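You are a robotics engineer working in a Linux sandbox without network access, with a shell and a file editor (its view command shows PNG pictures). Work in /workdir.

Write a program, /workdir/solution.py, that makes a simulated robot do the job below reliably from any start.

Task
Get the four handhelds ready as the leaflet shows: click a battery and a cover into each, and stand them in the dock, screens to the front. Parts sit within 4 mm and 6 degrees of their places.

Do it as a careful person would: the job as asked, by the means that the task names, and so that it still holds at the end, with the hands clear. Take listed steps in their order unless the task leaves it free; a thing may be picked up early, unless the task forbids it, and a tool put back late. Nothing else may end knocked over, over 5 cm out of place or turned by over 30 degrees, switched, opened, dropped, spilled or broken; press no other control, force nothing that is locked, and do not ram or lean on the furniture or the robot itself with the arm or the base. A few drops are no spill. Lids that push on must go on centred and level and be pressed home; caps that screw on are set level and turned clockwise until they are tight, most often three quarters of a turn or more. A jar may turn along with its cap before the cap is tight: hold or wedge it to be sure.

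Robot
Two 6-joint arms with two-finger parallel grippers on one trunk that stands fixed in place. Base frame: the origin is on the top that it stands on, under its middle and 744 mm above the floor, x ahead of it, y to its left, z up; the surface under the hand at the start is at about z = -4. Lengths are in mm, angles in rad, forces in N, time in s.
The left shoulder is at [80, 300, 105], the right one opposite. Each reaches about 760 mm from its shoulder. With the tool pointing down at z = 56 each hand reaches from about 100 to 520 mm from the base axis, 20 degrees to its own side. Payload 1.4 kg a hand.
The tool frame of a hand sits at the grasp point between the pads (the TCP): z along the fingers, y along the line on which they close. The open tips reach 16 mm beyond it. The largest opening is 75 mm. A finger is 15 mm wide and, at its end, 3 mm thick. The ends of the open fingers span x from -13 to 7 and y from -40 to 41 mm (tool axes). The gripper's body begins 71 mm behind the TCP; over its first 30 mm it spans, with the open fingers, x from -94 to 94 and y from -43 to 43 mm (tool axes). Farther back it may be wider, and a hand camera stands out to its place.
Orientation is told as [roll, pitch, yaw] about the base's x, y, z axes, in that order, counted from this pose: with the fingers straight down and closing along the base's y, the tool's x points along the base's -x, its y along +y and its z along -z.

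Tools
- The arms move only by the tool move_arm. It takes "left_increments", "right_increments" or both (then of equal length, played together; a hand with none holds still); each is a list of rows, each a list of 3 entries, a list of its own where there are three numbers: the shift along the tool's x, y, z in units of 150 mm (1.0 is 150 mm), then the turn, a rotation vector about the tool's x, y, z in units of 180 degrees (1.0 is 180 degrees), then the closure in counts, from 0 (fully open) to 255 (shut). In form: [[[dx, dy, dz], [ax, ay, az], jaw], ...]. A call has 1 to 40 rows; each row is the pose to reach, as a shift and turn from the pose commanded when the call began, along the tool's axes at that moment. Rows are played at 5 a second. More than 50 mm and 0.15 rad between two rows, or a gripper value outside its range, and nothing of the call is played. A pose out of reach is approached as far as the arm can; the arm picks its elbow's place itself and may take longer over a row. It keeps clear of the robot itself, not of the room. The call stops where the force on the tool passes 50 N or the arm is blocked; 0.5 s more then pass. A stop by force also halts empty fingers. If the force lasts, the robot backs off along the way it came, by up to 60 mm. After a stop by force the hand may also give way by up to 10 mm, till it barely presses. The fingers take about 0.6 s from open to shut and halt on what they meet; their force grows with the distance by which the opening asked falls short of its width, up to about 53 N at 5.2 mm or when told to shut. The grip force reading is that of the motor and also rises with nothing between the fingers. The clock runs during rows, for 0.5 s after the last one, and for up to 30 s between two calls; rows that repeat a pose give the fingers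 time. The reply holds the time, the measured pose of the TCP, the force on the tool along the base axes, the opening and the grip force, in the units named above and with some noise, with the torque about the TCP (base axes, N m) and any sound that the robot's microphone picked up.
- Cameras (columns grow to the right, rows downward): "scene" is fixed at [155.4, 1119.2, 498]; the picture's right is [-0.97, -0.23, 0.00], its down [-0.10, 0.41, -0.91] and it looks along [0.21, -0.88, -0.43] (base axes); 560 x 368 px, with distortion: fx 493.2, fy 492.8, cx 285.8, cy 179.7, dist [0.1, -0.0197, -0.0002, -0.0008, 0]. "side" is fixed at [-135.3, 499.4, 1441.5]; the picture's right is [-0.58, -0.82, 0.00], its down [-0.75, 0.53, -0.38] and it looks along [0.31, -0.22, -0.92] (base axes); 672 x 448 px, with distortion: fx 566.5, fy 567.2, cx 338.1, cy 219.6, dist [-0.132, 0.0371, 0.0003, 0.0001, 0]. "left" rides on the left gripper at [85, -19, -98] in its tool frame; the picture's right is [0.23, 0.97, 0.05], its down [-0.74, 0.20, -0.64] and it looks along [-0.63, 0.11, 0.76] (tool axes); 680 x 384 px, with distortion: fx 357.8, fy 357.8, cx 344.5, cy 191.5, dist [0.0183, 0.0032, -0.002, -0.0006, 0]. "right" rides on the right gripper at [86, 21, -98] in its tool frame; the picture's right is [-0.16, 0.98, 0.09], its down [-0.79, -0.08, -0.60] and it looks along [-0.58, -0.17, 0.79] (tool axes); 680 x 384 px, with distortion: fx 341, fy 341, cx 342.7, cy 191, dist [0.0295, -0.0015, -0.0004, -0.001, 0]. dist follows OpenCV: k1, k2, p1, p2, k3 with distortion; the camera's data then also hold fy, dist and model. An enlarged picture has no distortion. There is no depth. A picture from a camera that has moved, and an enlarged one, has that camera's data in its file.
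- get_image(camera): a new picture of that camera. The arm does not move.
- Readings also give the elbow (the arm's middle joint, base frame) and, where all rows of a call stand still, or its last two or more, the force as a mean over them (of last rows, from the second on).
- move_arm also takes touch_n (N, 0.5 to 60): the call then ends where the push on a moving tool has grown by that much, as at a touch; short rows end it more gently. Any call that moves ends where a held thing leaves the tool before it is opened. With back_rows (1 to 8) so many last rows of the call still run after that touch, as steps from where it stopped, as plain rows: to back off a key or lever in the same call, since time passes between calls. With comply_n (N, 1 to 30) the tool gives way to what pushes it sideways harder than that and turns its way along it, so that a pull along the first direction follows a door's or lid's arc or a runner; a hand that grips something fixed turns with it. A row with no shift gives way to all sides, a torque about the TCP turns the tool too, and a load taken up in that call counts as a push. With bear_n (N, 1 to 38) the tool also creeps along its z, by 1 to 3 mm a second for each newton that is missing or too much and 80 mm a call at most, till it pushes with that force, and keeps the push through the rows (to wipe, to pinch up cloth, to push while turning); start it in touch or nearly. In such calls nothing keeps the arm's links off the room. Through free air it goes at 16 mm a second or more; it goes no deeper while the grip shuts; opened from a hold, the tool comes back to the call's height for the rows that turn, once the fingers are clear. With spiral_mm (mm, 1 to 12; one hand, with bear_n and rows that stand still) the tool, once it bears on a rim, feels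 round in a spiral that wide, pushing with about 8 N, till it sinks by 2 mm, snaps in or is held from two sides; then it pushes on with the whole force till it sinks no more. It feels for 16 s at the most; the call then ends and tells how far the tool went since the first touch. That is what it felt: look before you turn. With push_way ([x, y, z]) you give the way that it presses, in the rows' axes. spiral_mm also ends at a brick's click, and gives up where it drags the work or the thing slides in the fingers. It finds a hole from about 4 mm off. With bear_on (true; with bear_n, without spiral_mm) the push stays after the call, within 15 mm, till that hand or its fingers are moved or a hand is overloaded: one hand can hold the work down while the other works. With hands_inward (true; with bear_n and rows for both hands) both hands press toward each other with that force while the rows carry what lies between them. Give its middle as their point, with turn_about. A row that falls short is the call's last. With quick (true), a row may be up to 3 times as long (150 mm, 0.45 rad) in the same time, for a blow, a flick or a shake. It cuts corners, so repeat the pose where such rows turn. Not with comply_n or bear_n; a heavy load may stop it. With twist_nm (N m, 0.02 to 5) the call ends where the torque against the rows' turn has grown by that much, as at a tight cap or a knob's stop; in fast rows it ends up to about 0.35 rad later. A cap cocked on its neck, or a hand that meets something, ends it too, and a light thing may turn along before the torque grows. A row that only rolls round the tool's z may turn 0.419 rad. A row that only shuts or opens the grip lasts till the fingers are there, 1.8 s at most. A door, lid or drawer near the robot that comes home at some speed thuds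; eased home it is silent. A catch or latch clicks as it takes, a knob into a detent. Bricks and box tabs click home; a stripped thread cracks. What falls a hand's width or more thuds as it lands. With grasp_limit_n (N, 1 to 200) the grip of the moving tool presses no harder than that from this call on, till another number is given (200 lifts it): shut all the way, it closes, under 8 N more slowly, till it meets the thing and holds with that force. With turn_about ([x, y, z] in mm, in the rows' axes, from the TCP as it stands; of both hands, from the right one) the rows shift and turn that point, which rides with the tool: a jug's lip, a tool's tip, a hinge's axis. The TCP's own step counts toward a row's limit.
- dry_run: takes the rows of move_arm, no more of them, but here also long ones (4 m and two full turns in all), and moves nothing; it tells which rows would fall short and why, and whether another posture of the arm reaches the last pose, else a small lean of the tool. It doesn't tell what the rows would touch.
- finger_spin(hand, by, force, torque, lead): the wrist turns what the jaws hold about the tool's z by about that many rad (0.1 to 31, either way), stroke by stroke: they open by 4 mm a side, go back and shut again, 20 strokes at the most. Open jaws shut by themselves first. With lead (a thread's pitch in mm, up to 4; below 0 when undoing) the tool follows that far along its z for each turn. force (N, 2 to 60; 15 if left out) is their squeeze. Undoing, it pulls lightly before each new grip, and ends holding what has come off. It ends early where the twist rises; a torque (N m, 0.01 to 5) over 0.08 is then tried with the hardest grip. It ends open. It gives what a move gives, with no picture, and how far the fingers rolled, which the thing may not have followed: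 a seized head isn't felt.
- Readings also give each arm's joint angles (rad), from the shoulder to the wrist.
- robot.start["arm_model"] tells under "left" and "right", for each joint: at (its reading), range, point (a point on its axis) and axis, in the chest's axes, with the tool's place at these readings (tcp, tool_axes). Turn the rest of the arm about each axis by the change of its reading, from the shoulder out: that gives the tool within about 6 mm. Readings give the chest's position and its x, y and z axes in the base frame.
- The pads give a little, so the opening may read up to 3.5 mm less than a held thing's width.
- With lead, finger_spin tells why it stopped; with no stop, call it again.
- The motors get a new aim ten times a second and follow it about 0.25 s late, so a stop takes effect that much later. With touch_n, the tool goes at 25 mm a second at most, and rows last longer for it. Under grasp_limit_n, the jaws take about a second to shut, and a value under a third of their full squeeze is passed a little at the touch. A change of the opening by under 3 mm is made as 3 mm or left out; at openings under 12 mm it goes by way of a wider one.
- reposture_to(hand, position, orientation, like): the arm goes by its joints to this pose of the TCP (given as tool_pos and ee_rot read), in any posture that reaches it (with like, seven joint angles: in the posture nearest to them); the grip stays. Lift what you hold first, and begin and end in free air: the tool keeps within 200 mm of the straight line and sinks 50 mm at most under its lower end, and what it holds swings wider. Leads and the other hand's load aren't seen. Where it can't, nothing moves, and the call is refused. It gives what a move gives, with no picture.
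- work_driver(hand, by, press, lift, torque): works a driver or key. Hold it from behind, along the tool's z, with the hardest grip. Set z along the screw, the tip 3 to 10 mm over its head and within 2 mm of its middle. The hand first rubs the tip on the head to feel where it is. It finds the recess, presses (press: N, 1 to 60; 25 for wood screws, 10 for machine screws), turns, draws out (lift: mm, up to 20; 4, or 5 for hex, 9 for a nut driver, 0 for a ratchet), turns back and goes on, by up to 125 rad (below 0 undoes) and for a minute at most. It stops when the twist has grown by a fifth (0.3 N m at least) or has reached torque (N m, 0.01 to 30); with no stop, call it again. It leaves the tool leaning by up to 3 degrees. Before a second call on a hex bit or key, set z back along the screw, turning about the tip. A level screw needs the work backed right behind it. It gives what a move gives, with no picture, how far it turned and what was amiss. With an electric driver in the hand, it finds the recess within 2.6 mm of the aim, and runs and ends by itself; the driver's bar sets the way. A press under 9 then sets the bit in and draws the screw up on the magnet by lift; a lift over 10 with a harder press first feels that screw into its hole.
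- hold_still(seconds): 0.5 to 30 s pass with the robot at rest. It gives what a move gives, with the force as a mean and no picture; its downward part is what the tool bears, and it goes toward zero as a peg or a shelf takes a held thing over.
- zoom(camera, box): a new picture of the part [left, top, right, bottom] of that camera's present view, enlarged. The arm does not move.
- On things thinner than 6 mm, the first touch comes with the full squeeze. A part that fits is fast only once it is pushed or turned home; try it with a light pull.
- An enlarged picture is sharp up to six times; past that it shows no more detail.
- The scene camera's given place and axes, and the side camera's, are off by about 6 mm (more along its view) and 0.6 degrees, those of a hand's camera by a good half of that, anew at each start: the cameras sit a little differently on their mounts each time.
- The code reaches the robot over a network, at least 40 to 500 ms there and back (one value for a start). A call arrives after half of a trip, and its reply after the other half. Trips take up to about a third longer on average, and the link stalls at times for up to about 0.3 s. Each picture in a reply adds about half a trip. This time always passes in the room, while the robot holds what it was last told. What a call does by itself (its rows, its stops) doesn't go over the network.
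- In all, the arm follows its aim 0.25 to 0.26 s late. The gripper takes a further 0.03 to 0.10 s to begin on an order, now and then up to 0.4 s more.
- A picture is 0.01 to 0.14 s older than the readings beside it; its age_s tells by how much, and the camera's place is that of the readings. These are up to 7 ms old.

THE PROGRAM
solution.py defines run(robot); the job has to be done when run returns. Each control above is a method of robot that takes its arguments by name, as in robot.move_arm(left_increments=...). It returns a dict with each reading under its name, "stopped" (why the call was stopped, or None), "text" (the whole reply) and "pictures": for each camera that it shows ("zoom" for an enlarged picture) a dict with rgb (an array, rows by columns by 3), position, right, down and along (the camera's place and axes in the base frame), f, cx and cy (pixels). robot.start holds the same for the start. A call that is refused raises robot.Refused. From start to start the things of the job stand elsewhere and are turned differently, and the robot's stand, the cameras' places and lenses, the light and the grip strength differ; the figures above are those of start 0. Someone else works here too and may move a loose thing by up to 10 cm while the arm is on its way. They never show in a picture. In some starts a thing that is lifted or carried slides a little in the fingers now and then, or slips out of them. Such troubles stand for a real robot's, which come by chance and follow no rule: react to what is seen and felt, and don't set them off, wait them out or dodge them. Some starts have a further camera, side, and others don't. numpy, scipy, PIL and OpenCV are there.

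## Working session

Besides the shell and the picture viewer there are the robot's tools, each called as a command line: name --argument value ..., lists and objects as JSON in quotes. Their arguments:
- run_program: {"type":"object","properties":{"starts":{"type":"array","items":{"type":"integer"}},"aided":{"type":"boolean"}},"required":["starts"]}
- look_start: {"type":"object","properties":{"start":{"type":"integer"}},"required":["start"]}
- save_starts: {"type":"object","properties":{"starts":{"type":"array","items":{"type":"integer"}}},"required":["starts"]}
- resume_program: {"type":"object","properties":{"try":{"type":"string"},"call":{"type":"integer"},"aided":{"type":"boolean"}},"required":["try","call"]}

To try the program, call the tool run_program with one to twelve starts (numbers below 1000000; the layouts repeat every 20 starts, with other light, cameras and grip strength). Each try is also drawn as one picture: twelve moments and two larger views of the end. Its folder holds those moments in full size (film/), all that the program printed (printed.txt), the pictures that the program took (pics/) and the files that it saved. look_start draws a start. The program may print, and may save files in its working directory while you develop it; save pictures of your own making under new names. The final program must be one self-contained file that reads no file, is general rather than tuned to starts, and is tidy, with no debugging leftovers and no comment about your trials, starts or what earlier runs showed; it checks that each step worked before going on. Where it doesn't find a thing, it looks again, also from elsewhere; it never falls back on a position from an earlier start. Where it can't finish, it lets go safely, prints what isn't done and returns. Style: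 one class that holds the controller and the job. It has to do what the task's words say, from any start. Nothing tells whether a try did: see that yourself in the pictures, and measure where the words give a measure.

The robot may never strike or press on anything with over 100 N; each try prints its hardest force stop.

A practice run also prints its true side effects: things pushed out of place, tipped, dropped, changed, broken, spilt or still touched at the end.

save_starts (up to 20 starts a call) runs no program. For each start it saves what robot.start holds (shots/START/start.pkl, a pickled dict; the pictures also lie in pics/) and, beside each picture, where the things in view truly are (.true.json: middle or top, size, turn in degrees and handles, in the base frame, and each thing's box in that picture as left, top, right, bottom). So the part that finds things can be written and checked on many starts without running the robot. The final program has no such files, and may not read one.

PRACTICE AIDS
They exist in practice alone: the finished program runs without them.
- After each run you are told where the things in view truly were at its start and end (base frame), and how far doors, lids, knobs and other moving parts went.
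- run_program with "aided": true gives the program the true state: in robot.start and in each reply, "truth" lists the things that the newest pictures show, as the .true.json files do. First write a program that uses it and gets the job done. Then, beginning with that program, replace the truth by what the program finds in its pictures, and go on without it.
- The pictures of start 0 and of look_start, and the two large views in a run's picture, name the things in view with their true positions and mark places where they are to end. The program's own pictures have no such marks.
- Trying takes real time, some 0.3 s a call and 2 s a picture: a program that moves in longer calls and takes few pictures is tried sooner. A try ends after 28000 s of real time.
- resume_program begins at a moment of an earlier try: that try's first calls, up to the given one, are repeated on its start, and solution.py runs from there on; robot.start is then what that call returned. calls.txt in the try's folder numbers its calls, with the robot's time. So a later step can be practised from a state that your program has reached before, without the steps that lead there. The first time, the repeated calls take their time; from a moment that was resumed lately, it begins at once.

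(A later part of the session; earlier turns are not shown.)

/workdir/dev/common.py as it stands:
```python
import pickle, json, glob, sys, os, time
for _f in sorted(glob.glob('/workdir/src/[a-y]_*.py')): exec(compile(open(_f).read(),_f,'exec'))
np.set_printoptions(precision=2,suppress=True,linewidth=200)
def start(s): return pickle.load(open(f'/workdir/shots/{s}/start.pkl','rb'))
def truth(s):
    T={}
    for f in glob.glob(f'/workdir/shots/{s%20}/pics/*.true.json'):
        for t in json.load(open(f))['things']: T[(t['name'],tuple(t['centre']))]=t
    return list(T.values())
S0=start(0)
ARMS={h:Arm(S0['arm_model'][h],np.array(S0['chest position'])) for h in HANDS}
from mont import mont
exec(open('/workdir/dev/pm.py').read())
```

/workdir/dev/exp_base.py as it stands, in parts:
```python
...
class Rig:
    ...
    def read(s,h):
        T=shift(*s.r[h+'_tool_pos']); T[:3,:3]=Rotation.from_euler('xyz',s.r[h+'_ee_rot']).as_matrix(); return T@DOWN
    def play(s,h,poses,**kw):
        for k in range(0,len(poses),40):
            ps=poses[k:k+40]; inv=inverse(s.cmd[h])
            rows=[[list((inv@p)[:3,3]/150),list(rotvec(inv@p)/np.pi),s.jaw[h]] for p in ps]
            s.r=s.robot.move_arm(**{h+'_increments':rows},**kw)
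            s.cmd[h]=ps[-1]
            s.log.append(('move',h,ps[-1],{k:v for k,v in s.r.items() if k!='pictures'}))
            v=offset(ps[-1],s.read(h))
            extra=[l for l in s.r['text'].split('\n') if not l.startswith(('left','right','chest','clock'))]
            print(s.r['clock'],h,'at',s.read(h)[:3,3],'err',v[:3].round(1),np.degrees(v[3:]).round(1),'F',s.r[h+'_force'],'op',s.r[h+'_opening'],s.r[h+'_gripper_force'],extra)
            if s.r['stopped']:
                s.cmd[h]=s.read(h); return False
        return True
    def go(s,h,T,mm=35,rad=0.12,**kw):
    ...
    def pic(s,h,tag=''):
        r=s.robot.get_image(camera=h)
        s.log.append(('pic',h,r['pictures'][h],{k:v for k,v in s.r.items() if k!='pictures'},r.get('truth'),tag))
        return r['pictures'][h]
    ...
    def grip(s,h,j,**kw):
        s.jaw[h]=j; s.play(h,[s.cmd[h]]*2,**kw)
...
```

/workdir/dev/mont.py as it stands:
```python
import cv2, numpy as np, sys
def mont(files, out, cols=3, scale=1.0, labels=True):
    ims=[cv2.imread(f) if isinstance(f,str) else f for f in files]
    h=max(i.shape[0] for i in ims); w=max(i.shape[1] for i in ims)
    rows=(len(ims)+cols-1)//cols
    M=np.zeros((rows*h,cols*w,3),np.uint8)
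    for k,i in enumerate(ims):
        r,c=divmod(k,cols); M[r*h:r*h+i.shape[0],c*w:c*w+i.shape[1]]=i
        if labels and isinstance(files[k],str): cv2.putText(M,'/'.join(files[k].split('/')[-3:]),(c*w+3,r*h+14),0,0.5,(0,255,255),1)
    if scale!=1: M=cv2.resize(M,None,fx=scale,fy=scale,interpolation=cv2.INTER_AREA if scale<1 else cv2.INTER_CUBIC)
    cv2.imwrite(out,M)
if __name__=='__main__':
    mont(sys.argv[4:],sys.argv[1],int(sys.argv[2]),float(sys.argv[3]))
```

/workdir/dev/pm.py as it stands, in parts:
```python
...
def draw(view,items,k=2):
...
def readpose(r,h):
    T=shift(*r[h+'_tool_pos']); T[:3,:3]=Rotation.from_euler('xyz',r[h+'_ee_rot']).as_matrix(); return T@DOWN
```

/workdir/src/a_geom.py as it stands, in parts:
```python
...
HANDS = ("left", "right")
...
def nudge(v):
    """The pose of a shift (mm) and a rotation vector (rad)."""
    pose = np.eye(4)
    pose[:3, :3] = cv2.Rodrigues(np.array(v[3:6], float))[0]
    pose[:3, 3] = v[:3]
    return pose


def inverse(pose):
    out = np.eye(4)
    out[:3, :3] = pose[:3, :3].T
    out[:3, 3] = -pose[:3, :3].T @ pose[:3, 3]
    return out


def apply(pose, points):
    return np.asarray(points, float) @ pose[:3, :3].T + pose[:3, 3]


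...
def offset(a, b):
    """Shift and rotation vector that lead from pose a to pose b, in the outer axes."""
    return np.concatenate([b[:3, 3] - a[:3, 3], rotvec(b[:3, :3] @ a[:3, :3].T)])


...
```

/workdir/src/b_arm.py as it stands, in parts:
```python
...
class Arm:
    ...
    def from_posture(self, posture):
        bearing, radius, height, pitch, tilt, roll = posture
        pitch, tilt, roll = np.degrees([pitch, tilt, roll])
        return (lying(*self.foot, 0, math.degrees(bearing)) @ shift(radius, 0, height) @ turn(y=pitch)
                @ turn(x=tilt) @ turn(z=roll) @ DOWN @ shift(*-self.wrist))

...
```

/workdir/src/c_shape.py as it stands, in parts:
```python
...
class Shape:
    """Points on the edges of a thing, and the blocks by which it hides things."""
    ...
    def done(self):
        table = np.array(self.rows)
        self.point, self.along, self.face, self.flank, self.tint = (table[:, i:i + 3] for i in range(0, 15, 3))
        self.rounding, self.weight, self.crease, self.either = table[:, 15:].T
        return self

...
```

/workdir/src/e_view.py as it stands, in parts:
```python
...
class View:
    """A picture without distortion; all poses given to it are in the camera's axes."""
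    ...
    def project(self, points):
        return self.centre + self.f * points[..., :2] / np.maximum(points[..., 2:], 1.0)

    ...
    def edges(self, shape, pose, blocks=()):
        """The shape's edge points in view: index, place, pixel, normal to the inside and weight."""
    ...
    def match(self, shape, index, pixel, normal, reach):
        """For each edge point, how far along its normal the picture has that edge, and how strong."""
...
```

View /workdir/dev/m1.png

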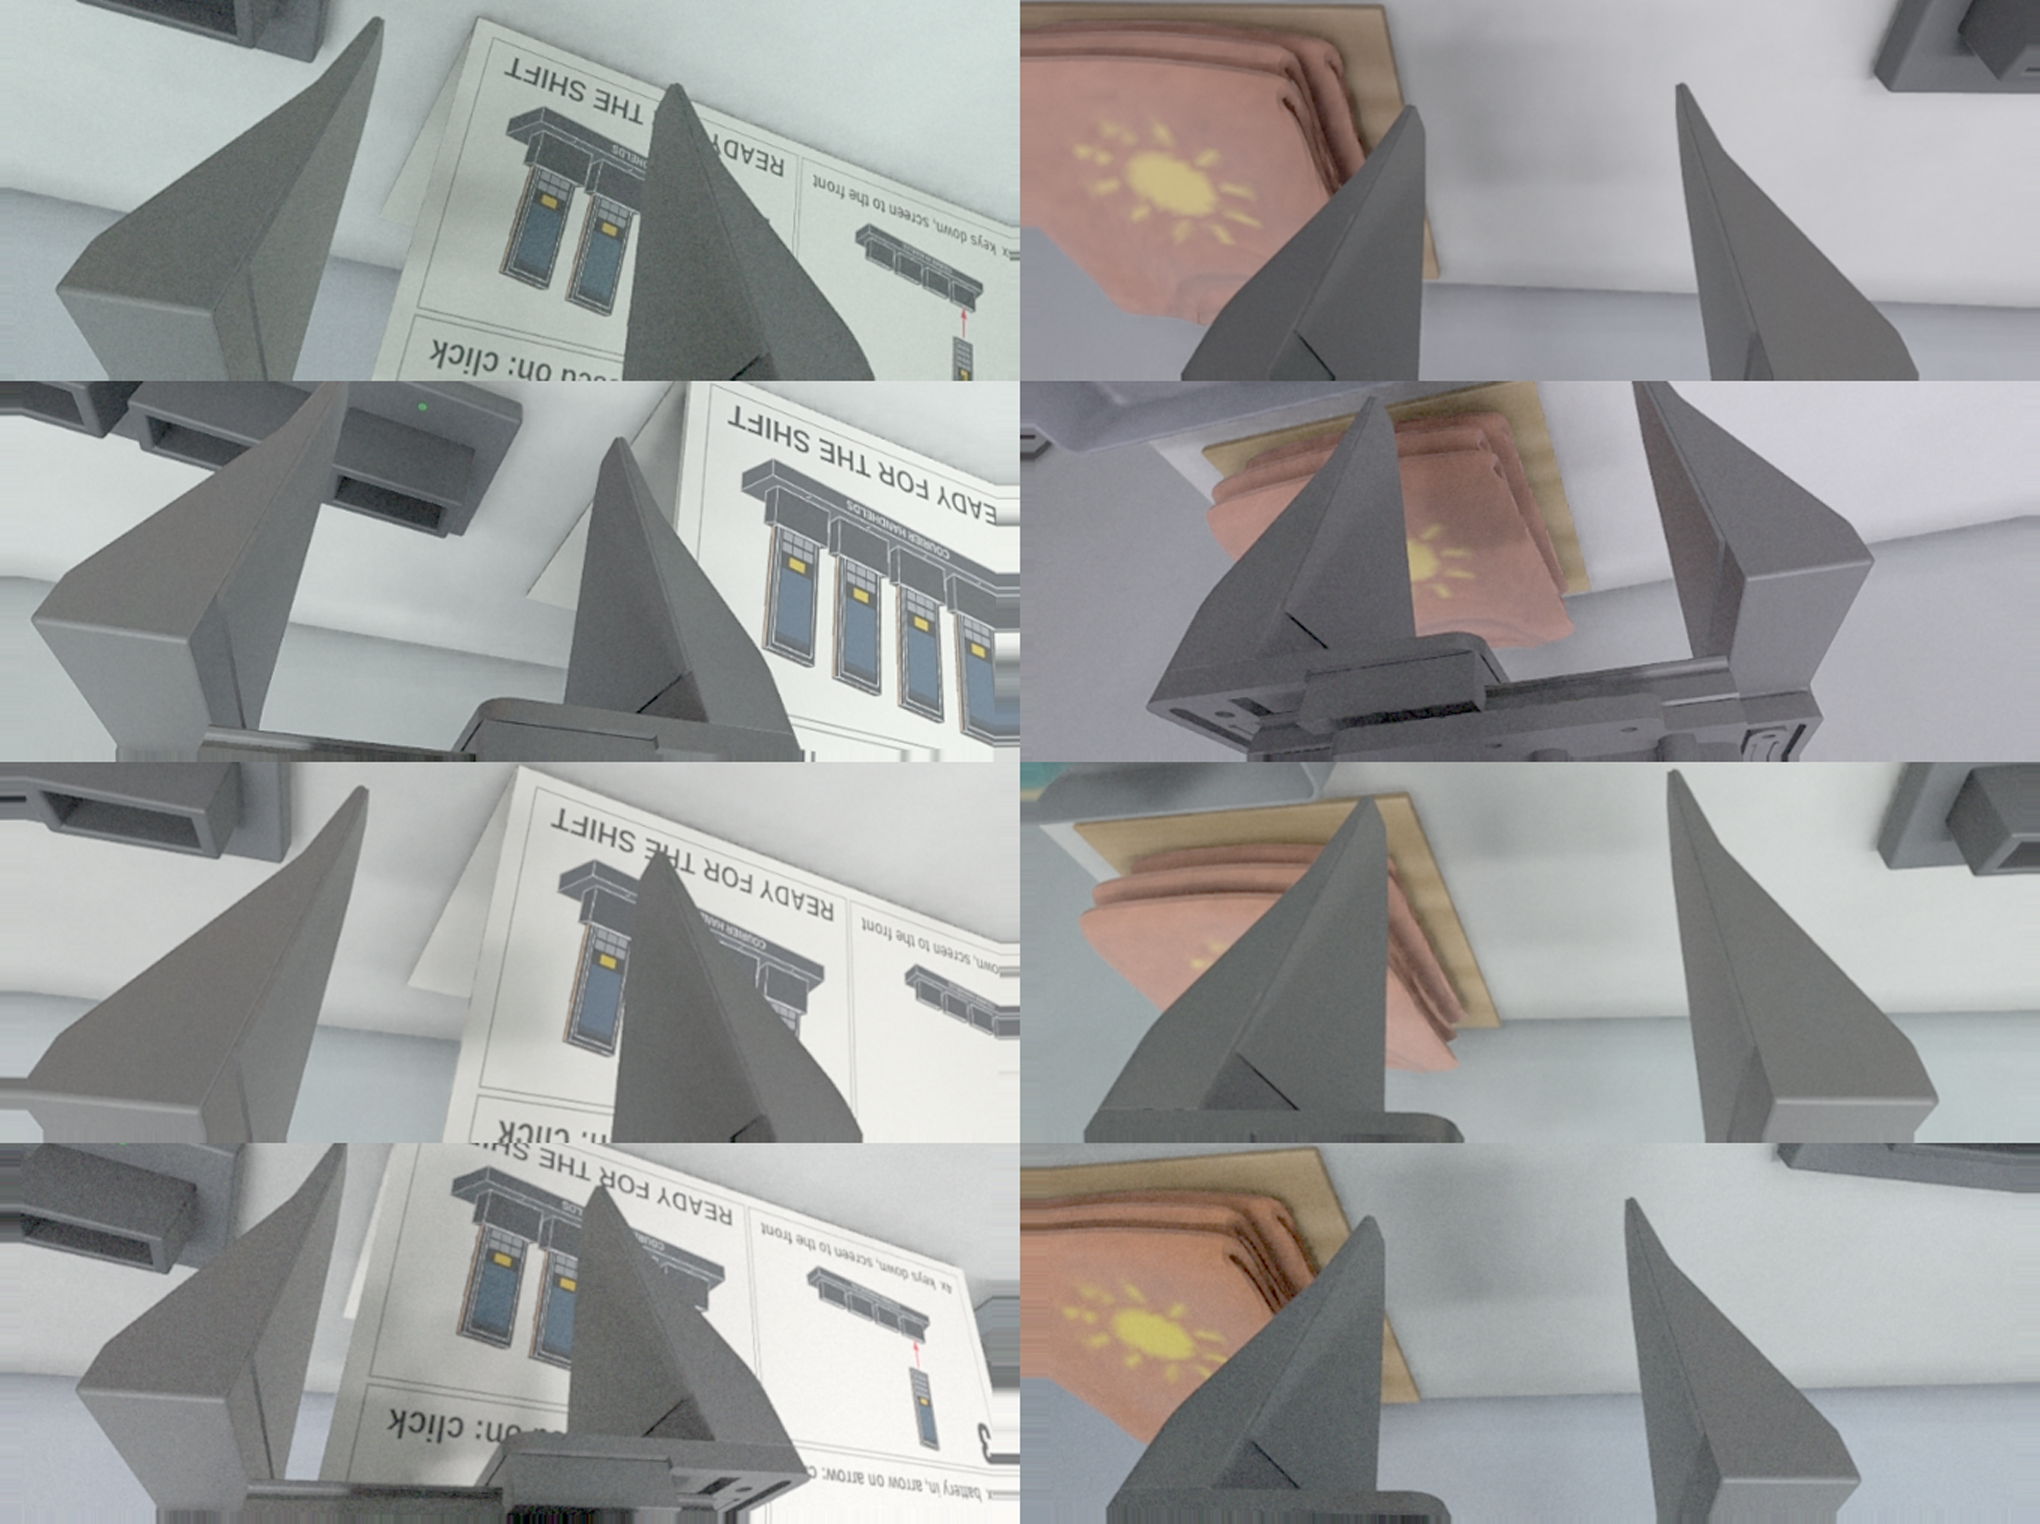

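```bash
cd /workdir; cat > dev/e3.py <<'E'
def exp(s):
    import io,contextlib
    with contextlib.redirect_stdout(io.StringIO()):
      for h,sg in (('left',1),('right',-1)):
        a=s.arm[h]
        def P(b,r,z,pitch=0,tilt=0,roll=0): return a.from_posture([np.radians(b*sg),r,z+166,np.radians(pitch),np.radians(tilt*sg),np.radians(roll*sg)])
        s.go(h,P(0,280,140)); s.go(h,P(-30,300,190,-30,0,0)); s.pic(h,'jaw')
        for j in (85,140,220):
            s.grip(h,j); s.pic(h,'jaw')
        s.jaw[h]=0
        for v in [(-25,220,140),(25,180,130),(-10,170,130),(-55,300,140,0,0,55),(-30,380,110,0,0,-50),(-45,400,100,0,0,45),(-35,440,110,-8,0,35),(-35,380,140,0,30,-80),(-35,320,140,0,-30,80),(-40,330,100,12,0,40),(-40,330,80,0,0,40),(-40,330,80,0,0,-40),(-20,280,70,0,0,20),(0,260,55),(0,260,55,0,0,90),(0,260,55,0,0,-90),(10,220,140)]:
            s.go(h,P(*v)); s.pic(h)
E
cat src/a_geom.py src/b_arm.py dev/exp_base.py dev/e3.py > solution.py
```

```text
(no output)
```

run_program --starts '[0,4,5,9,14,19]' --aided true

```text
start 0: the program ran to its end; ended at 138 s after 86 calls; force stops 0; side effects: none; picture: runs/006_start0/film.png
truly, at the start (base frame, mm): charging dock middle [443.0, 43.0, 26.0], turned -95.0 degrees; handheld middle [278.0, 182.0, 11.0], turned 84.0 degrees; handheld middle [276.0, 92.0, 11.0], turned 85.0 degrees; handheld middle [268.0, -6.0, 11.0], turned -100.0 degrees; handheld middle [263.0, -76.0, 11.0], turned 82.0 degrees; battery middle [258.0, 391.0, 7.0], turned 77.0 degrees; battery cover middle [220.0, -215.0, 5.0], turned -12.0 degrees; battery middle [256.0, 322.0, 7.0], turned 117.0 degrees; battery cover middle [209.0, -297.0, 5.0], turned 93.0 degrees; battery middle [340.0, 391.0,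 7.0], turned -99.0 degrees; battery cover middle [322.0, -212.0, 5.0], turned 169.0 degrees; battery middle [365.0, 321.0, 7.0], turned -134.0 degrees; battery cover middle [302.0, -300.0, 5.0], turned 8.0 degrees; battery tray middle [309.0, 359.0, 1.0], turned -94.0 degrees; cover tray middle [258.0, -249.0, 1.0], turned -97.0 degrees; folded orange t-shirt middle [521.0, -509.0, 56.0], turned -95.0 degrees
truly, at the end (base frame, mm): charging dock middle [443.0, 43.0, 26.0], turned -95.0 degrees; handheld middle [278.0, 182.0, 11.0], turned 84.0 degrees; handheld middle [276.0, 92.0, 11.0], turned 85.0 degrees; handheld middle [268.0, -6.0, 11.0], turned -100.0 degrees; handheld middle [263.0, -76.0, 11.0], turned 82.0 degrees; battery middle [258.0, 391.0, 7.0], turned 77.0 degrees; battery cover middle [220.0, -215.0, 5.0], turned -12.0 degrees; battery middle [256.0, 322.0, 7.0], turned 117.0 degrees; battery cover middle [209.0, -297.0, 5.0], turned 93.0 degrees; battery middle [340.0, 391.0, 7.0], turned -99.0 degrees; battery cover middle [322.0, -212.0, 5.0], turned 169.0 degrees; battery middle [365.0, 321.0, 7.0], turned -134.0 degrees; battery cover middle [302.0, -300.0, 5.0], turned 8.0 degrees; battery tray middle [309.0, 359.0, 1.0], turned -94.0 degrees; cover tray middle [258.0, -249.0, 1.0], turned -97.0 degrees; teal t-shirt middle [239.0, -502.0, 36.0], its own corners (two of the hem, then the upper outer ends) [[230.0, -467.0, 2.0], [214.0, -489.0, 2.0], [250.0, -577.0, 1.0], [181.0, -397.0, 1.0]], the middle of its top edge [273.0, -451.0, 3.0], 19% lying open

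start 4: the program ran to its end; ended at 114 s after 86 calls; force stops 0; side effects: none; picture: runs/006_start4/film.png
truly, at the start (base frame, mm): charging dock middle [470.0, -53.0, 23.0], turned -98.0 degrees; handheld middle [291.0, 94.0, 8.0], turned 89.0 degrees; handheld middle [282.0, 25.0, 8.0], turned 85.0 degrees; handheld middle [274.0, -53.0, 8.0], turned 84.0 degrees; handheld middle [265.0, -130.0, 8.0], turned 84.0 degrees; battery middle [284.0, 330.0, 4.0], turned 82.0 degrees; battery cover middle [241.0, -269.0, 3.0], turned 91.0 degrees; battery middle [252.0, 266.0, 4.0], turned -38.0 degrees; battery cover middle [218.0, -338.0, 3.0], turned 68.0 degrees; battery middle [365.0, 310.0, 4.0], turned 36.0 degrees; battery cover middle [326.0, -284.0, 3.0], turned 106.0 degrees; battery middle [336.0, 241.0, 4.0], turned -46.0 degrees; battery cover middle [313.0, -359.0, 3.0], turned -83.0 degrees; battery tray middle [312.0, 287.0, -2.0], turned -106.0 degrees; cover tray middle [277.0, -308.0, -2.0], turned -101.0 degrees; leaflet middle [626.0, 421.0, 125.0], turned -88.0 degrees
truly, at the end (base frame, mm): charging dock middle [470.0, -53.0, 23.0], turned -98.0 degrees; handheld middle [291.0, 94.0, 8.0], turned 89.0 degrees; handheld middle [282.0, 25.0, 8.0], turned 85.0 degrees; handheld middle [274.0, -53.0, 8.0], turned 84.0 degrees; handheld middle [265.0, -130.0, 8.0], turned 84.0 degrees; battery middle [284.0, 330.0, 4.0], turned 82.0 degrees; battery cover middle [241.0, -269.0, 3.0], turned 91.0 degrees; battery middle [252.0, 266.0, 4.0], turned -38.0 degrees; battery cover middle [218.0, -338.0, 3.0], turned 68.0 degrees; battery middle [365.0, 310.0, 4.0], turned 36.0 degrees; battery cover middle [326.0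, -284.0, 3.0], turned 106.0 degrees; battery middle [336.0, 241.0, 4.0], turned -46.0 degrees; battery cover middle [313.0, -359.0, 3.0], turned -83.0 degrees; cover tray middle [277.0, -308.0, -2.0], turned -101.0 degrees; battery tray middle [312.0, 287.0, -2.0], turned -106.0 degrees; teal t-shirt middle [247.0, -576.0, 33.0], its own corners (two of the hem, then the upper outer ends) [[239.0, -540.0, -1.0], [222.0, -562.0, -1.0], [257.0, -650.0, -2.0], [191.0, -470.0, -2.0]], the middle of its top edge [281.0, -525.0, 1.0], 19% lying open

start 5: the program ran to its end; ended at 135 s after 86 calls; force stops 0; side effects: none; picture: runs/006_start5/film.png
truly, at the start (base frame, mm): charging dock middle [493.0, 42.0, 23.0], turned -88.0 degrees; handheld middle [290.0, 193.0, 9.0], turned 93.0 degrees; handheld middle [300.0, 115.0, 9.0], turned 89.0 degrees; handheld middle [299.0, 28.0, 9.0], turned 93.0 degrees; handheld middle [308.0, -51.0, 9.0], turned 82.0 degrees; battery middle [256.0, 411.0, 5.0], turned 135.0 degrees; battery cover middle [288.0, -198.0, 3.0], turned 86.0 degrees; battery middle [266.0, 334.0, 5.0], turned 96.0 degrees; battery cover middle [299.0, -285.0, 3.0], turned 14.0 degrees; battery middle [351.0, 418.0, 5.0], turned -145.0 degrees; battery cover middle [371.0, -175.0, 3.0], turned -2.0 degrees; battery middle [342.0, 345.0, 5.0], turned 116.0 degrees; battery cover middle [366.0, -266.0, 3.0], turned 109.0 degrees; cover tray middle [334.0, -232.0, -1.0], turned -86.0 degrees; battery tray middle [302.0, 375.0, -1.0], turned -83.0 degrees; teal t-shirt middle [343.0, -513.0, 35.0], its own corners (two of the hem, then the upper outer ends) [[329.0, -479.0, 0.0], [316.0, -503.0, 0.0], [363.0, -585.0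, 0.0], [272.0, -416.0, 0.0]], the middle of its top edge [369.0, -458.0, 2.0], 19% lying open
truly, at the end (base frame, mm): charging dock middle [493.0, 42.0, 23.0], turned -88.0 degrees; handheld middle [290.0, 193.0, 9.0], turned 93.0 degrees; handheld middle [300.0, 115.0, 9.0], turned 89.0 degrees; handheld middle [299.0, 28.0, 9.0], turned 93.0 degrees; handheld middle [308.0, -51.0, 9.0], turned 82.0 degrees; battery middle [256.0, 411.0, 5.0], turned 135.0 degrees; battery cover middle [288.0, -198.0, 3.0], turned 86.0 degrees; battery middle [266.0, 334.0, 5.0], turned 96.0 degrees; battery cover middle [299.0, -285.0, 3.0], turned 14.0 degrees; battery middle [351.0, 418.0, 5.0], turned -145.0 degrees; battery cover middle [371.0, -175.0, 3.0], turned -2.0 degrees; battery middle [342.0, 345.0, 5.0], turned 116.0 degrees; battery cover middle [366.0, -266.0, 3.0], turned 109.0 degrees; battery tray middle [302.0, 375.0, -1.0], turned -83.0 degrees; cover tray middle [334.0, -232.0, -1.0], turned -86.0 degrees; teal t-shirt middle [343.0, -513.0, 35.0], its own corners (two of the hem, then the upper outer ends) [[329.0, -479.0, 0.0], [316.0, -503.0, 0.0], [363.0, -585.0, 0.0], [272.0, -416.0, 0.0]], the middle of its top edge [369.0, -458.0, 2.0], 19% lying open

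start 9: the program ran to its end; ended at 129 s after 86 calls; force stops 0; side effects: none; picture: runs/006_start9/film.png
truly, at the start (base frame, mm): charging dock middle [466.0, 44.0, 28.0], turned -88.0 degrees; handheld middle [273.0, 206.0, 12.0], turned 88.0 degrees; handheld middle [291.0, 89.0, 12.0], turned -80.0 degrees; handheld middle [297.0, 11.0, 12.0], turned 91.0 degrees; handheld middle [304.0, -78.0, 12.0], turned 97.0 degrees; battery middle [230.0, 412.0, 8.0], turned 59.0 degrees; battery cover middle [277.0, -225.0, 6.0], turned 80.0 degrees; battery middle [223.0, 341.0, 8.0], turned 91.0 degrees; battery cover middle [269.0, -311.0, 6.0], turned 102.0 degrees; battery middle [314.0, 410.0, 8.0], turned -169.0 degrees; battery cover middle [374.0, -203.0, 6.0], turned 108.0 degrees; battery middle [307.0, 343.0, 8.0], turned 88.0 degrees; battery cover middle [365.0, -302.0, 6.0], turned 89.0 degrees; cover tray middle [324.0, -258.0, 2.0], turned -89.0 degrees; battery tray middle [268.0, 372.0, 2.0], turned -86.0 degrees; teal t-shirt middle [361.0, -518.0, 37.0], its own corners (two of the hem, then the upper outer ends) [[346.0, -485.0, 2.0], [334.0, -509.0, 2.0], [385.0, -589.0, 2.0], [286.0, -425.0, 2.0]], the middle of its top edge [385.0, -462.0, 4.0], 19% lying open
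truly, at the end (base frame, mm): charging dock middle [466.0, 44.0, 28.0], turned -88.0 degrees; handheld middle [273.0, 176.0, 12.0], turned 87.0 degrees; handheld middle [291.0, 89.0, 12.0], turned -80.0 degrees; handheld middle [297.0, 11.0, 12.0], turned 91.0 degrees; handheld middle [304.0, -78.0, 12.0], turned 97.0 degrees; battery middle [230.0, 412.0, 8.0], turned 59.0 degrees; battery cover middle [277.0, -225.0, 6.0], turned 80.0 degrees; battery middle [223.0, 341.0, 8.0], turned 91.0 degrees; battery cover middle [269.0, -311.0, 6.0], turned 102.0 degrees; battery middle [314.0, 410.0, 8.0], turned -169.0 degrees; battery cover middle [374.0, -203.0, 6.0], turned 108.0 degrees; battery middle [307.0, 343.0, 8.0], turned 88.0 degrees; battery cover middle [365.0, -302.0, 6.0], turned 89.0 degrees; battery tray middle [268.0, 372.0, 2.0], turned -86.0 degrees; cover tray middle [324.0, -258.0, 2.0], turned -89.0 degrees; teal t-shirt middle [361.0, -518.0, 37.0], its own corners (two of the hem, then the upper outer ends) [[346.0, -485.0, 2.0], [334.0, -509.0, 2.0], [385.0, -589.0, 2.0], [286.0, -425.0, 2.0]], the middle of its top edge [385.0, -462.0, 4.0], 19% lying open

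start 14: the program ran to its end; ended at 118 s after 86 calls; force stops 0; side effects: none; picture: runs/006_start14/film.png
truly, at the start (base frame, mm): charging dock middle [451.0, 0.0, 30.0], turned -94.0 degrees; handheld middle [278.0, 131.0, 14.0], turned -103.0 degrees; handheld middle [276.0, 47.0, 14.0], turned 89.0 degrees; handheld middle [270.0, -28.0, 14.0], turned 92.0 degrees; handheld middle [273.0, -122.0, 14.0], turned 89.0 degrees; battery middle [234.0, 352.0, 10.0], turned 102.0 degrees; battery cover middle [261.0, -242.0, 9.0], turned 92.0 degrees; battery middle [271.0, 268.0, 10.0], turned 99.0 degrees; battery cover middle [249.0, -322.0, 9.0], turned -82.0 degrees; battery middle [324.0, 360.0, 10.0], turned 96.0 degrees; battery cover middle [361.0, -257.0, 9.0], turned -115.0 degrees; battery middle [338.0, 294.0, 10.0], turned 103.0 degrees; battery cover middle [339.0, -334.0, 9.0], turned 155.0 degrees; cover tray middle [299.0, -290.0, 5.0], turned -100.0 degrees; battery tray middle [292.0, 321.0, 4.0], turned -72.0 degrees; leaflet middle [590.0, 426.0, 136.0], turned -91.0 degrees
truly, at the end (base frame, mm): charging dock middle [451.0, 0.0, 30.0], turned -94.0 degrees; handheld middle [278.0, 131.0, 14.0], turned -103.0 degrees; handheld middle [276.0, 47.0, 14.0], turned 89.0 degrees; handheld middle [270.0, -28.0, 14.0], turned 92.0 degrees; handheld middle [273.0, -122.0, 14.0], turned 89.0 degrees; battery middle [234.0, 352.0, 10.0], turned 102.0 degrees; battery cover middle [261.0, -242.0, 9.0], turned 92.0 degrees; battery middle [271.0, 268.0, 10.0], turned 99.0 degrees; battery cover middle [249.0, -322.0, 9.0], turned -82.0 degrees; battery middle [324.0, 360.0, 10.0], turned 96.0 degrees; battery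 cover middle [361.0, -257.0, 9.0], turned -115.0 degrees; battery middle [338.0, 294.0, 10.0], turned 103.0 degrees; battery cover middle [339.0, -334.0, 9.0], turned 155.0 degrees; battery tray middle [292.0, 321.0, 4.0], turned -72.0 degrees; cover tray middle [299.0, -290.0, 5.0], turned -100.0 degrees; teal t-shirt middle [277.0, -553.0, 39.0], its own corners (two of the hem, then the upper outer ends) [[266.0, -518.0, 5.0], [252.0, -541.0, 5.0], [293.0, -627.0, 4.0], [213.0, -452.0, 4.0]], the middle of its top edge [308.0, -500.0, 6.0], 19% lying open

start 19: the program ran to its end; ended at 132 s after 86 calls; force stops 0; side effects: none; picture: runs/006_start19/film.png
truly, at the start (base frame, mm): charging dock middle [465.0, 7.0, 24.0], turned -91.0 degrees; handheld middle [300.0, 152.0, 9.0], turned 81.0 degrees; handheld middle [272.0, 77.0, 9.0], turned 72.0 degrees; handheld middle [265.0, 0.0, 9.0], turned 84.0 degrees; handheld middle [240.0, -74.0, 9.0], turned 74.0 degrees; battery middle [263.0, 380.0, 5.0], turned 32.0 degrees; battery cover middle [238.0, -226.0, 4.0], turned 83.0 degrees; battery middle [276.0, 293.0, 5.0], turned 22.0 degrees; battery cover middle [227.0, -315.0, 4.0], turned 167.0 degrees; battery middle [330.0, 396.0, 5.0], turned -99.0 degrees; battery cover middle [339.0, -263.0, 4.0], turned 98.0 degrees; battery middle [343.0, 322.0, 5.0], turned -120.0 degrees; battery cover middle [336.0, -335.0, 4.0], turned -6.0 degrees; cover tray middle [283.0, -287.0, 0.0], turned -97.0 degrees; battery tray middle [297.0, 341.0, -1.0], turned -78.0 degrees; leaflet middle [568.0, 430.0, 125.0], turned -101.0 degrees
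truly, at the end (base frame, mm): charging dock middle [465.0, 7.0, 24.0], turned -91.0 degrees; handheld middle [300.0, 152.0, 9.0], turned 81.0 degrees; handheld middle [272.0, 77.0, 9.0], turned 72.0 degrees; handheld middle [265.0, 0.0, 9.0], turned 84.0 degrees; handheld middle [240.0, -74.0, 9.0], turned 74.0 degrees; battery middle [263.0, 380.0, 5.0], turned 32.0 degrees; battery cover middle [238.0, -226.0, 4.0], turned 83.0 degrees; battery middle [276.0, 293.0, 5.0], turned 22.0 degrees; battery cover middle [227.0, -315.0, 4.0], turned 167.0 degrees; battery middle [330.0, 396.0, 5.0], turned -99.0 degrees; battery cover middle [339.0, -263.0, 4.0], turned 98.0 degrees; battery middle [343.0, 322.0, 5.0], turned -120.0 degrees; battery cover middle [336.0, -335.0, 4.0], turned -6.0 degrees; battery tray middle [297.0, 341.0, -1.0], turned -78.0 degrees; cover tray middle [283.0, -287.0, 0.0], turned -97.0 degrees; teal t-shirt middle [271.0, -545.0, 34.0], its own corners (two of the hem, then the upper outer ends) [[260.0, -511.0, 0.0], [246.0, -534.0, 0.0], [287.0, -619.0, 0.0], [207.0, -444.0, -1.0]], the middle of its top edge [302.0, -492.0, 2.0], 19% lying open
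```

```bash
cd /workdir/dev; python3 - <<'E'
from common import *
S=start(0); v=View(S['pictures']['left']); M=inverse(readpose(S,'left'))@v.pose
def bp(p,ax,val):
    u=np.array([p[0]/1.5,p[1]/1.5+130]); d=M[:3,:3]@np.r_[(u-v.centre)/v.f,1]; return M[:3,3]+d*(val-M[ax,3])/d[ax]
for p,ax,val in [((283,380),1,-37.5),((382,55),1,-37.5),((383,21),2,16),((373,17),2,16),((342,66),0,7),((92,240),0,7),((57,288),0,7),((110,380),0,7),((215,308),0,7),((627,380),1,37.5),((653,120),2,14),((669,85),2,16),((680,85),2,16),((716,145),0,7),((832,283),0,7),((866,355),0,7)]: print(bp(p,ax,val))
ims=[]
for s in (4,5):
  st,log=pickle.load(open(f'../runs/006_start{s}/log.pkl','rb'))
  ims+=[l[2]['rgb'][...,::-1] for l in log if l[0]=='pic' and l[5]=='jaw']
mont(ims,'m1.png',4,0.6)
E
```

```text
[-18.47 -37.5  -60.5 ]
[  4.93 -37.5    2.86]
[  5.17 -40.44  16.  ]
[  5.7  -42.99  16.  ]
[  7.   -44.09  -6.34]
[  7.   -65.2  -54.96]
[  7.   -64.99 -62.39]
[  7.   -52.46 -72.23]
[  7.   -45.   -61.77]
[-46.6   37.5  -39.34]
[-6.47 35.99 14.  ]
[ 4.91 36.14 16.  ]
[ 5.69 38.92 16.  ]
[ 7.   42.94 -6.5 ]
[  7.    58.58 -39.04]
[  7.    59.09 -52.51]
```

View /workdir/dev/m1.png

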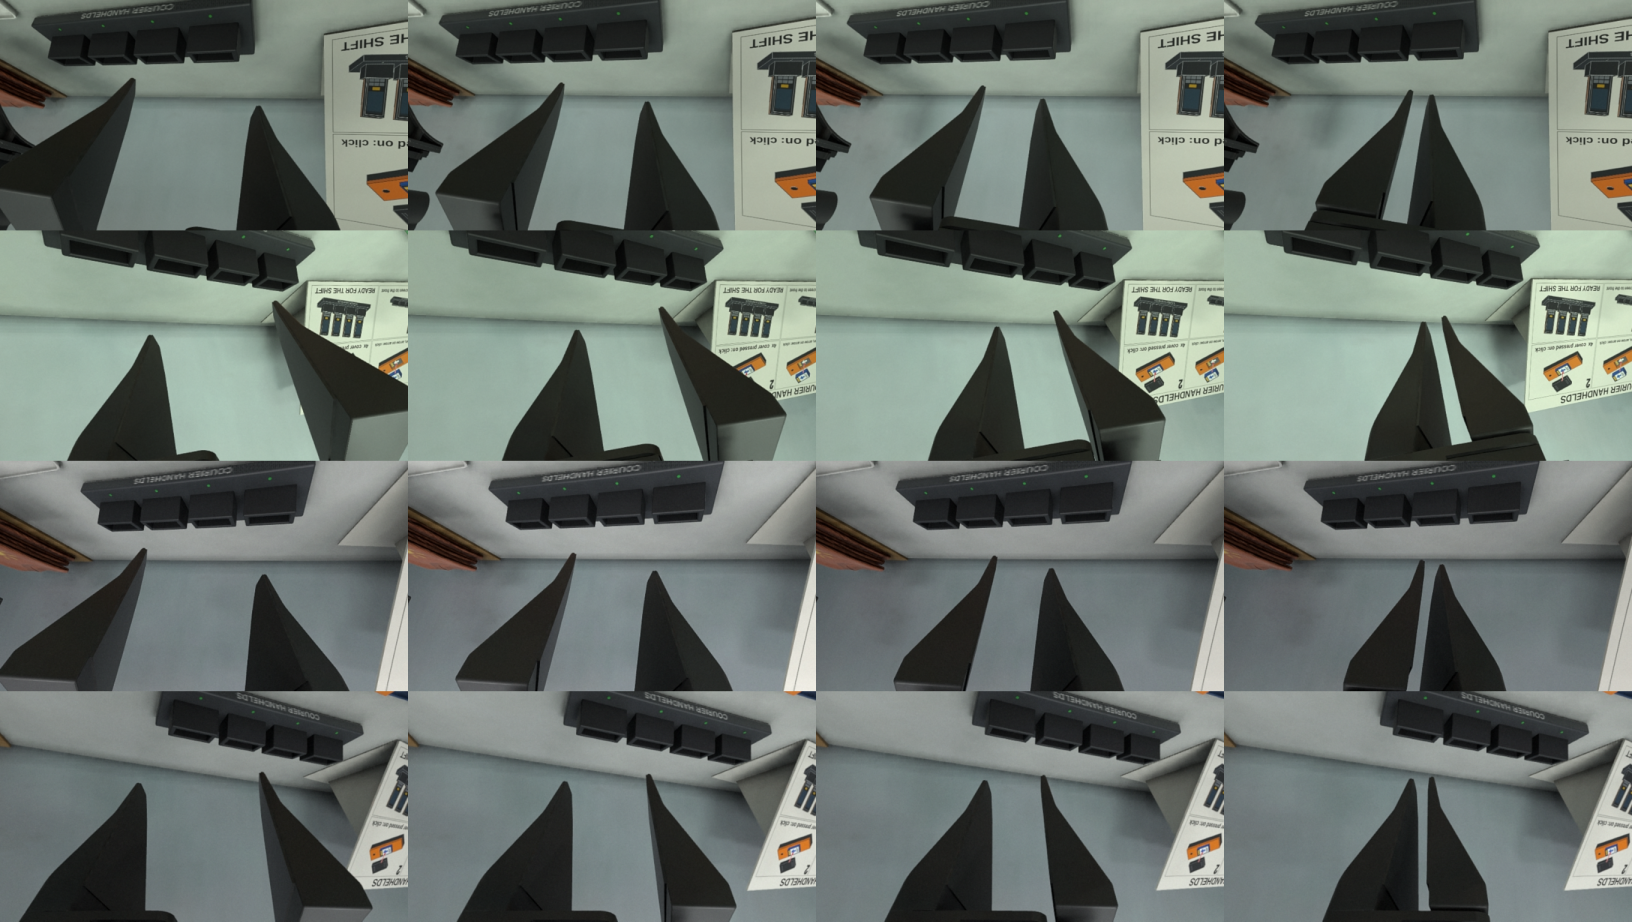

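save_starts --starts '[20,21,22,23,24,25,26,27,28,29,30,31,32,33,34,35,36,37,38,39]'

```text
shots/20: start.pkl, pics/000_scene.true.json, pics/000_right.true.json, pics/000_left.true.json, pics/000_side.true.json
shots/21: start.pkl, pics/000_scene.true.json, pics/000_right.true.json, pics/000_left.true.json, pics/000_side.true.json
shots/22: start.pkl, pics/000_scene.true.json, pics/000_right.true.json, pics/000_left.true.json, pics/000_side.true.json
shots/23: start.pkl, pics/000_scene.true.json, pics/000_right.true.json, pics/000_left.true.json, pics/000_side.true.json
shots/24: start.pkl, pics/000_scene.true.json, pics/000_right.true.json, pics/000_left.true.json, pics/000_side.true.json
shots/25: start.pkl, pics/000_scene.true.json, pics/000_right.true.json, pics/000_left.true.json, pics/000_side.true.json
shots/26: start.pkl, pics/000_scene.true.json, pics/000_right.true.json, pics/000_left.true.json, pics/000_side.true.json
shots/27: start.pkl, pics/000_scene.true.json, pics/000_right.true.json, pics/000_left.true.json, pics/000_side.true.json
shots/28: start.pkl, pics/000_scene.true.json, pics/000_right.true.json, pics/000_left.true.json, pics/000_side.true.json
shots/29: start.pkl, pics/000_scene.true.json, pics/000_right.true.json, pics/000_left.true.json, pics/000_side.true.json
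shots/30: start.pkl, pics/000_scene.true.json, pics/000_right.true.json, pics/000_left.true.json, pics/000_side.true.json
shots/31: start.pkl, pics/000_scene.true.json, pics/000_right.true.json, pics/000_left.true.json, pics/000_side.true.json
shots/32: start.pkl, pics/000_scene.true.json, pics/000_right.true.json, pics/000_left.true.json, pics/000_side.true.json
shots/33: start.pkl, pics/000_scene.true.json, pics/000_right.true.json, pics/000_left.true.json, pics/000_side.true.json
shots/34: start.pkl, pics/000_scene.true.json, pics/000_right.true.json, pics/000_left.true.json, pics/000_side.true.json
shots/35: start.pkl, pics/000_scene.true.json, pics/000_right.true.json, pics/000_left.true.json, pics/000_side.true.json
shots/36: start.pkl, pics/000_scene.true.json, pics/000_right.true.json, pics/000_left.true.json, pics/000_side.true.json
shots/37: start.pkl, pics/000_scene.true.json, pics/000_right.true.json, pics/000_left.true.json, pics/000_side.true.json
shots/38: start.pkl, pics/000_scene.true.json, pics/000_right.true.json, pics/000_left.true.json, pics/000_side.true.json
shots/39: start.pkl, pics/000_scene.true.json, pics/000_right.true.json, pics/000_left.true.json, pics/000_side.true.json
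```

```bash
cd /workdir/dev; cat > fing.py <<'E'
from common import *
from scipy.sparse import lil_matrix
V0=np.array([(-35,0,-24),(-8,0,15),(5.5,0,16),(6,2.6,16),(7,5.5,-6.4),(7,19,-36)],float)
V=np.array([V0,V0])  # near finger (camera side), far finger
def shape(V,h,o,camy):
    s=Shape(1.0); m=1 if h=='left' else -1; meta=[]
    for k,side in ((0,-m),(1,m)):
        P=V[k]*[1,side,1]+[0,side*o/2,0]
        for i in range(5):
            if i<2 and side*(side*o/2-camy)<6: continue
            n=(14,6,3,10,16)[i]
            for t in (np.arange(n)+1)/(n+1):
                d=P[i+1]-P[i]; d/=np.linalg.norm(d)
                s.rows.append(np.r_[P[i]+t*(P[i+1]-P[i]),d*SG*side,(.66,0,-.75),0,0,0,-LIGHT,0,3,0,0]); meta.append((k,i,t,side))
    s.meta=np.array(meta); return s.done()
SG=-1
data=[]; groups={}
def add(key,pic,r,h):
    v=View(pic); v.rgb=v.rgb; M=inverse(readpose(r,h))@v.pose
    g=groups.setdefault(key,len(groups)); data.append((g,v,M,h,r[h+'_opening']))
for s in (0,4,5,9,14,19):
    st,log=pickle.load(open(f'../runs/006_start{s}/log.pkl','rb'))
    for l in log:
        if l[0]=='pic' and l[5]=='jaw': add((s,l[1]),l[2],l[3],l[1])
for s in range(40):
    if s in (0,4,5,9,14,19): continue
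    S=start(s)
    for h in HANDS: add((s,h),S['pictures'][h],S,h)
G=len(groups); E=np.zeros((G,6)); sp=np.array([2.5,2.5,2.5,.006,.006,.006])
ok=[]
seen=set()
for g,v,M,h,o in data:
    if g in seen: continue
    seen.add(g)
    sh=shape(V,h,o,M[1,3]); f=v.fit(sh,inverse(M),sp,reaches=(25,16,10,6,4,3)); E[g]=offset(np.eye(4),M@f.pose)
for it,reach in enumerate((8,5,3,2,2)):
    obs=[];sc=[]
    for g,v,M,h,o in data:
        sh=shape(V,h,o,M[1,3]); i,P,px,n,w=v.edges(sh,inverse(M)@nudge(E[g])); d,st=v.match(sh,i,px,n,reach)
        k=st>8; sc.append(np.mean(k&(np.abs(d)<.7)))
        if it>2 and sc[-1]<.5: k[:]=False
        obs.append((sh.meta[i][k],(px+n*d[:,None])[k],n[k]))
    def res(x):
        Vv=x[:36].reshape(2,6,3); Ee=x[36:].reshape(G,6); out=[]; pri={}
        for (g,v,M,h,o),(m,px,n) in zip(data,obs):
            k,i,t,side=m[:,0].astype(int),m[:,1].astype(int),m[:,2:3],m[:,3]
            P=Vv[k,i]*(1-t)+Vv[k,i+1]*t; P[:,1]=(P[:,1]+o/2)*side
            T=inverse(M)@nudge(Ee[g])
            r=((v.project(apply(T,P))-px)*n).sum(1)/.4; out.append(r/np.sqrt(1+(r/(reach*.8))**2))
            pri[g]=offset(np.eye(4),inverse(T@M))/[2,2,3,.004,.004,.004]
        return np.concatenate(out+[pri[g] for g in range(G)]+[((Vv-V0)/8).ravel(),((Vv[0]-Vv[1])/np.array([1,.1,.1,.1,.3,3])[:,None]).ravel()])
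    x=np.r_[V.ravel(),E.ravel()]; N=len(res(x)); J=lil_matrix((N,len(x))); J[:,:36]=1; r0=0
    for (g,*_),ob in zip(data,obs): J[r0:r0+len(ob[0]),36+6*g:42+6*g]=1; r0+=len(ob[0])
    for g in range(G): J[r0:r0+6,36+6*g:42+6*g]=1; r0+=6
    from scipy.optimize._numdiff import approx_derivative
    for _ in range(12):
        Jm=approx_derivative(res,x,sparsity=J,method='2-point').toarray(); r=res(x); H=Jm.T@Jm
        dx=-np.linalg.solve(H+1e-7*np.diag(np.diag(H)),Jm.T@r); a=1
        while (res(x+a*dx)**2).sum()>(r**2).sum() and a>1e-3: a/=2
        x=x+a*dx
    V=x[:36].reshape(2,6,3); E=x[36:].reshape(G,6)
    print(it,np.mean(sc),np.std(res(x)))
print(V.round(2).tolist()); print(np.sort(sc)[:20])
C=np.array([offset(np.eye(4),inverse(inverse(M)@nudge(E[g])@M)) for g,v,M,h,o in data[48:]]); print(C.mean(0)*[1,1,1,57,57,57],C.std(0)*[1,1,1,57,57,57],np.abs(C).max(0)*[1,1,1,57,57,57])
mont([draw(v,[(shape(V,h,o,M[1,3]),inverse(M)@nudge(E[g]))])[150:,250:1100] for g,v,M,h,o in data[:8:2]],'m1.png',2,0.8)
for g,v,M,h,o in data[:24]:
    f=v.fit(shape(V,h,o,M[1,3]),inverse(M)@nudge(E[g]),sp); print(g,o,offset(nudge(E[g]),M@f.pose)*[1,1,1,57,57,57],round(f.score,2))
E
python3 fing.py
```

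```text
0 0.5252688608599939 1.2660230555663683
1 0.7352094587341876 0.9209958104088071
2 0.6756951040379455 0.7316846995915463
3 0.8108689594015481 0.6159154532737314
4 0.815609267579711 0.6055087393026686
[[[-39.9, 1.21, -22.66], [-8.26, -0.07, 14.87], [3.71, 0.22, 16.43], [4.46, 2.82, 16.61], [4.6, 7.72, -11.36], [4.74, 16.94, -33.67]], [[-40.14, 1.15, -22.45], [-8.06, -0.04, 15.04], [3.6, 0.22, 16.35], [4.55, 2.86, 16.51], [4.92, 7.49, -11.4], [4.99, 16.79, -33.86]]]
[0.22 0.51 0.53 0.53 0.59 0.6  0.61 0.61 0.62 0.62 0.62 0.64 0.64 0.65 0.66 0.66 0.66 0.67 0.67 0.69]
[ 0.77  0.12  0.06 -0.    0.06 -0.01] [2.02 1.73 3.49 0.17 0.14 0.21] [7.29 4.39 9.11 0.48 0.33 0.76]
0 75.0 [ 0.01  0.   -0.09 -0.01 -0.01  0.04] 1.0
0 49.9 [ 0.17  0.03 -0.28  0.04 -0.11  0.03] 1.0
0 34.1 [-0.25  0.14  0.35 -0.01  0.05 -0.  ] 1.0
0 9.9 [ 0.23 -0.17 -0.2   0.04  0.02 -0.07] 1.0
1 75.0 [ 0.78 -0.25 -0.76 -0.12  0.04 -0.19] 1.0
1 49.9 [ 0.7   0.36 -1.09 -0.1  -0.04 -0.08] 1.0
1 34.1 [ 0.26  0.16 -0.45 -0.15  0.03 -0.16] 1.0
1 9.9 [ 0.91  0.12 -0.8  -0.16  0.04 -0.02] 1.0
2 74.9 [ 0.37 -0.25 -0.32 -0.15 -0.13 -0.1 ] 1.0
2 50.2 [-0.18  0.    0.24 -0.11  0.01 -0.04] 1.0
2 34.0 [ 0.07 -0.   -0.21 -0.03  0.01 -0.05] 1.0
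2 9.9 [ 0.27 -0.01 -0.33 -0.01  0.02 -0.15] 1.0
3 74.9 [ 0.42 -0.23 -1.12  0.1  -0.17 -0.18] 0.97
3 50.2 [ 0.15  0.03 -0.1   0.09 -0.04 -0.19] 0.97
3 34.0 [ 0.32  0.36 -0.36  0.04  0.01 -0.09] 1.0
3 9.9 [ 0.32  0.02 -0.52 -0.01 -0.03  0.  ] 1.0
4 75.0 [ 0.61  0.22 -0.95  0.22  0.11  0.17] 1.0
4 49.9 [ 0.65 -0.37 -1.06  0.26  0.17  0.08] 1.0
4 34.0 [ 0.45 -0.33 -0.78  0.26  0.15  0.11] 1.0
4 9.9 [ 0.83 -0.13 -1.31  0.21  0.19  0.05] 0.99
5 75.0 [-0.46  0.58 -0.96 -0.03 -0.01 -0.38] 1.0
5 49.9 [ 0.21  0.08 -0.7   0.04  0.03 -0.12] 1.0
5 34.0 [ 0.19 -0.09 -0.08  0.01  0.08 -0.14] 1.0
5 9.9 [ 0.44  0.21 -0.49 -0.05  0.03 -0.07] 1.0
```

```bash
cd /workdir/dev; python3 - <<'E'
s=open('fing.py').read()
s=s.replace("V0=np.array([(-35,0,-24),(-8,0,15),(5.5,0,16),(6,2.6,16),(7,5.5,-6.4),(7,19,-36)],float)","V0=np.array([(-40,1.2,-22.5),(-8.1,0,15),(3.7,0.2,16.4),(4.5,2.8,16.5),(4.7,5.8,-6.5),(4.9,16.8,-33.7)],float)")
s=s.replace("out.append(r/np.sqrt(1+(r/(reach*.8))**2))","out.append(r)")
s=s.replace("((Vv-V0)/8).ravel()","((Vv-V0)/np.array([[3,3,.1]]+[[3,3,3]]*4+[[3,3,.1]])).ravel()")
a=s.index("    for _ in range(12):"); b=s.index("    V=x[:36]")
s=s[:a]+'''    nobs=sum(len(o[0]) for o in obs)
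    for _ in range(5):
        Jm=approx_derivative(res,x,sparsity=J,method='2-point',abs_step=1e-5).toarray(); r=res(x); w=np.ones(N); w[:nobs]=1/(1+(r[:nobs]/(reach*.8))**2)
        x=x-np.linalg.solve(Jm.T@(Jm*w[:,None]),Jm.T@(w*r))
'''+s[b:]
s=s.replace("data[:24]","data[:24:2]").replace("def add(","def add(").replace("(8,5,3,2,2)","(5,3,2,2,2)")
open('fing.py','w').write(s)
E
python3 fing.py
```

```text
0 0.6185874880456161 1.5373209179502207
1 0.7970754614843283 1.2686856700051743
2 0.8250825529150654 1.0098949494529414
3 0.8238059149389199 0.9143734719152967
4 0.8265418899655353 0.9074879066919028
[[[-39.92, 1.3, -22.5], [-8.27, -0.18, 14.54], [3.71, 0.2, 16.5], [4.41, 2.8, 16.7], [4.59, 7.68, -11.31], [4.81, 16.88, -33.7]], [[-40.35, 1.24, -22.5], [-7.96, -0.15, 14.83], [3.58, 0.21, 16.41], [4.53, 2.85, 16.54], [4.88, 7.49, -11.33], [4.88, 16.85, -33.7]]]
[0.24 0.51 0.55 0.6  0.61 0.63 0.64 0.64 0.64 0.64 0.66 0.66 0.67 0.68 0.69 0.69 0.7  0.7  0.71 0.71]
[ 0.75  0.1   0.17 -0.    0.07 -0.01] [2.02 1.74 3.49 0.17 0.16 0.22] [7.24 4.4  9.24 0.49 0.36 0.78]
0 75.0 [-0.03  0.   -0.02 -0.01 -0.01  0.05] 1.0
0 34.1 [-0.24  0.15  0.35 -0.01  0.04  0.05] 1.0
1 75.0 [ 0.48 -0.28 -0.42 -0.17  0.02 -0.32] 1.0
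1 34.1 [-0.01  0.11 -0.15 -0.18 -0.   -0.3 ] 1.0
2 74.9 [ 0.19 -0.24 -0.03 -0.17 -0.12 -0.2 ] 1.0
2 34.0 [-0.04  0.01 -0.05 -0.06  0.02 -0.15] 1.0
3 74.9 [ 0.27 -0.27 -0.87 -0.05 -0.12 -0.26] 0.97
3 34.0 [ 0.2   0.3  -0.16 -0.1   0.04 -0.2 ] 1.0
4 75.0 [ 0.34  0.26 -0.51  0.21 -0.02  0.33] 1.0
4 34.0 [ 0.23 -0.27 -0.4   0.26  0.01  0.31] 1.0
5 75.0 [-0.52  0.58 -0.88 -0.09 -0.04 -0.36] 1.0
5 34.0 [ 0.19 -0.09 -0.06 -0.03  0.04 -0.17] 1.0
```

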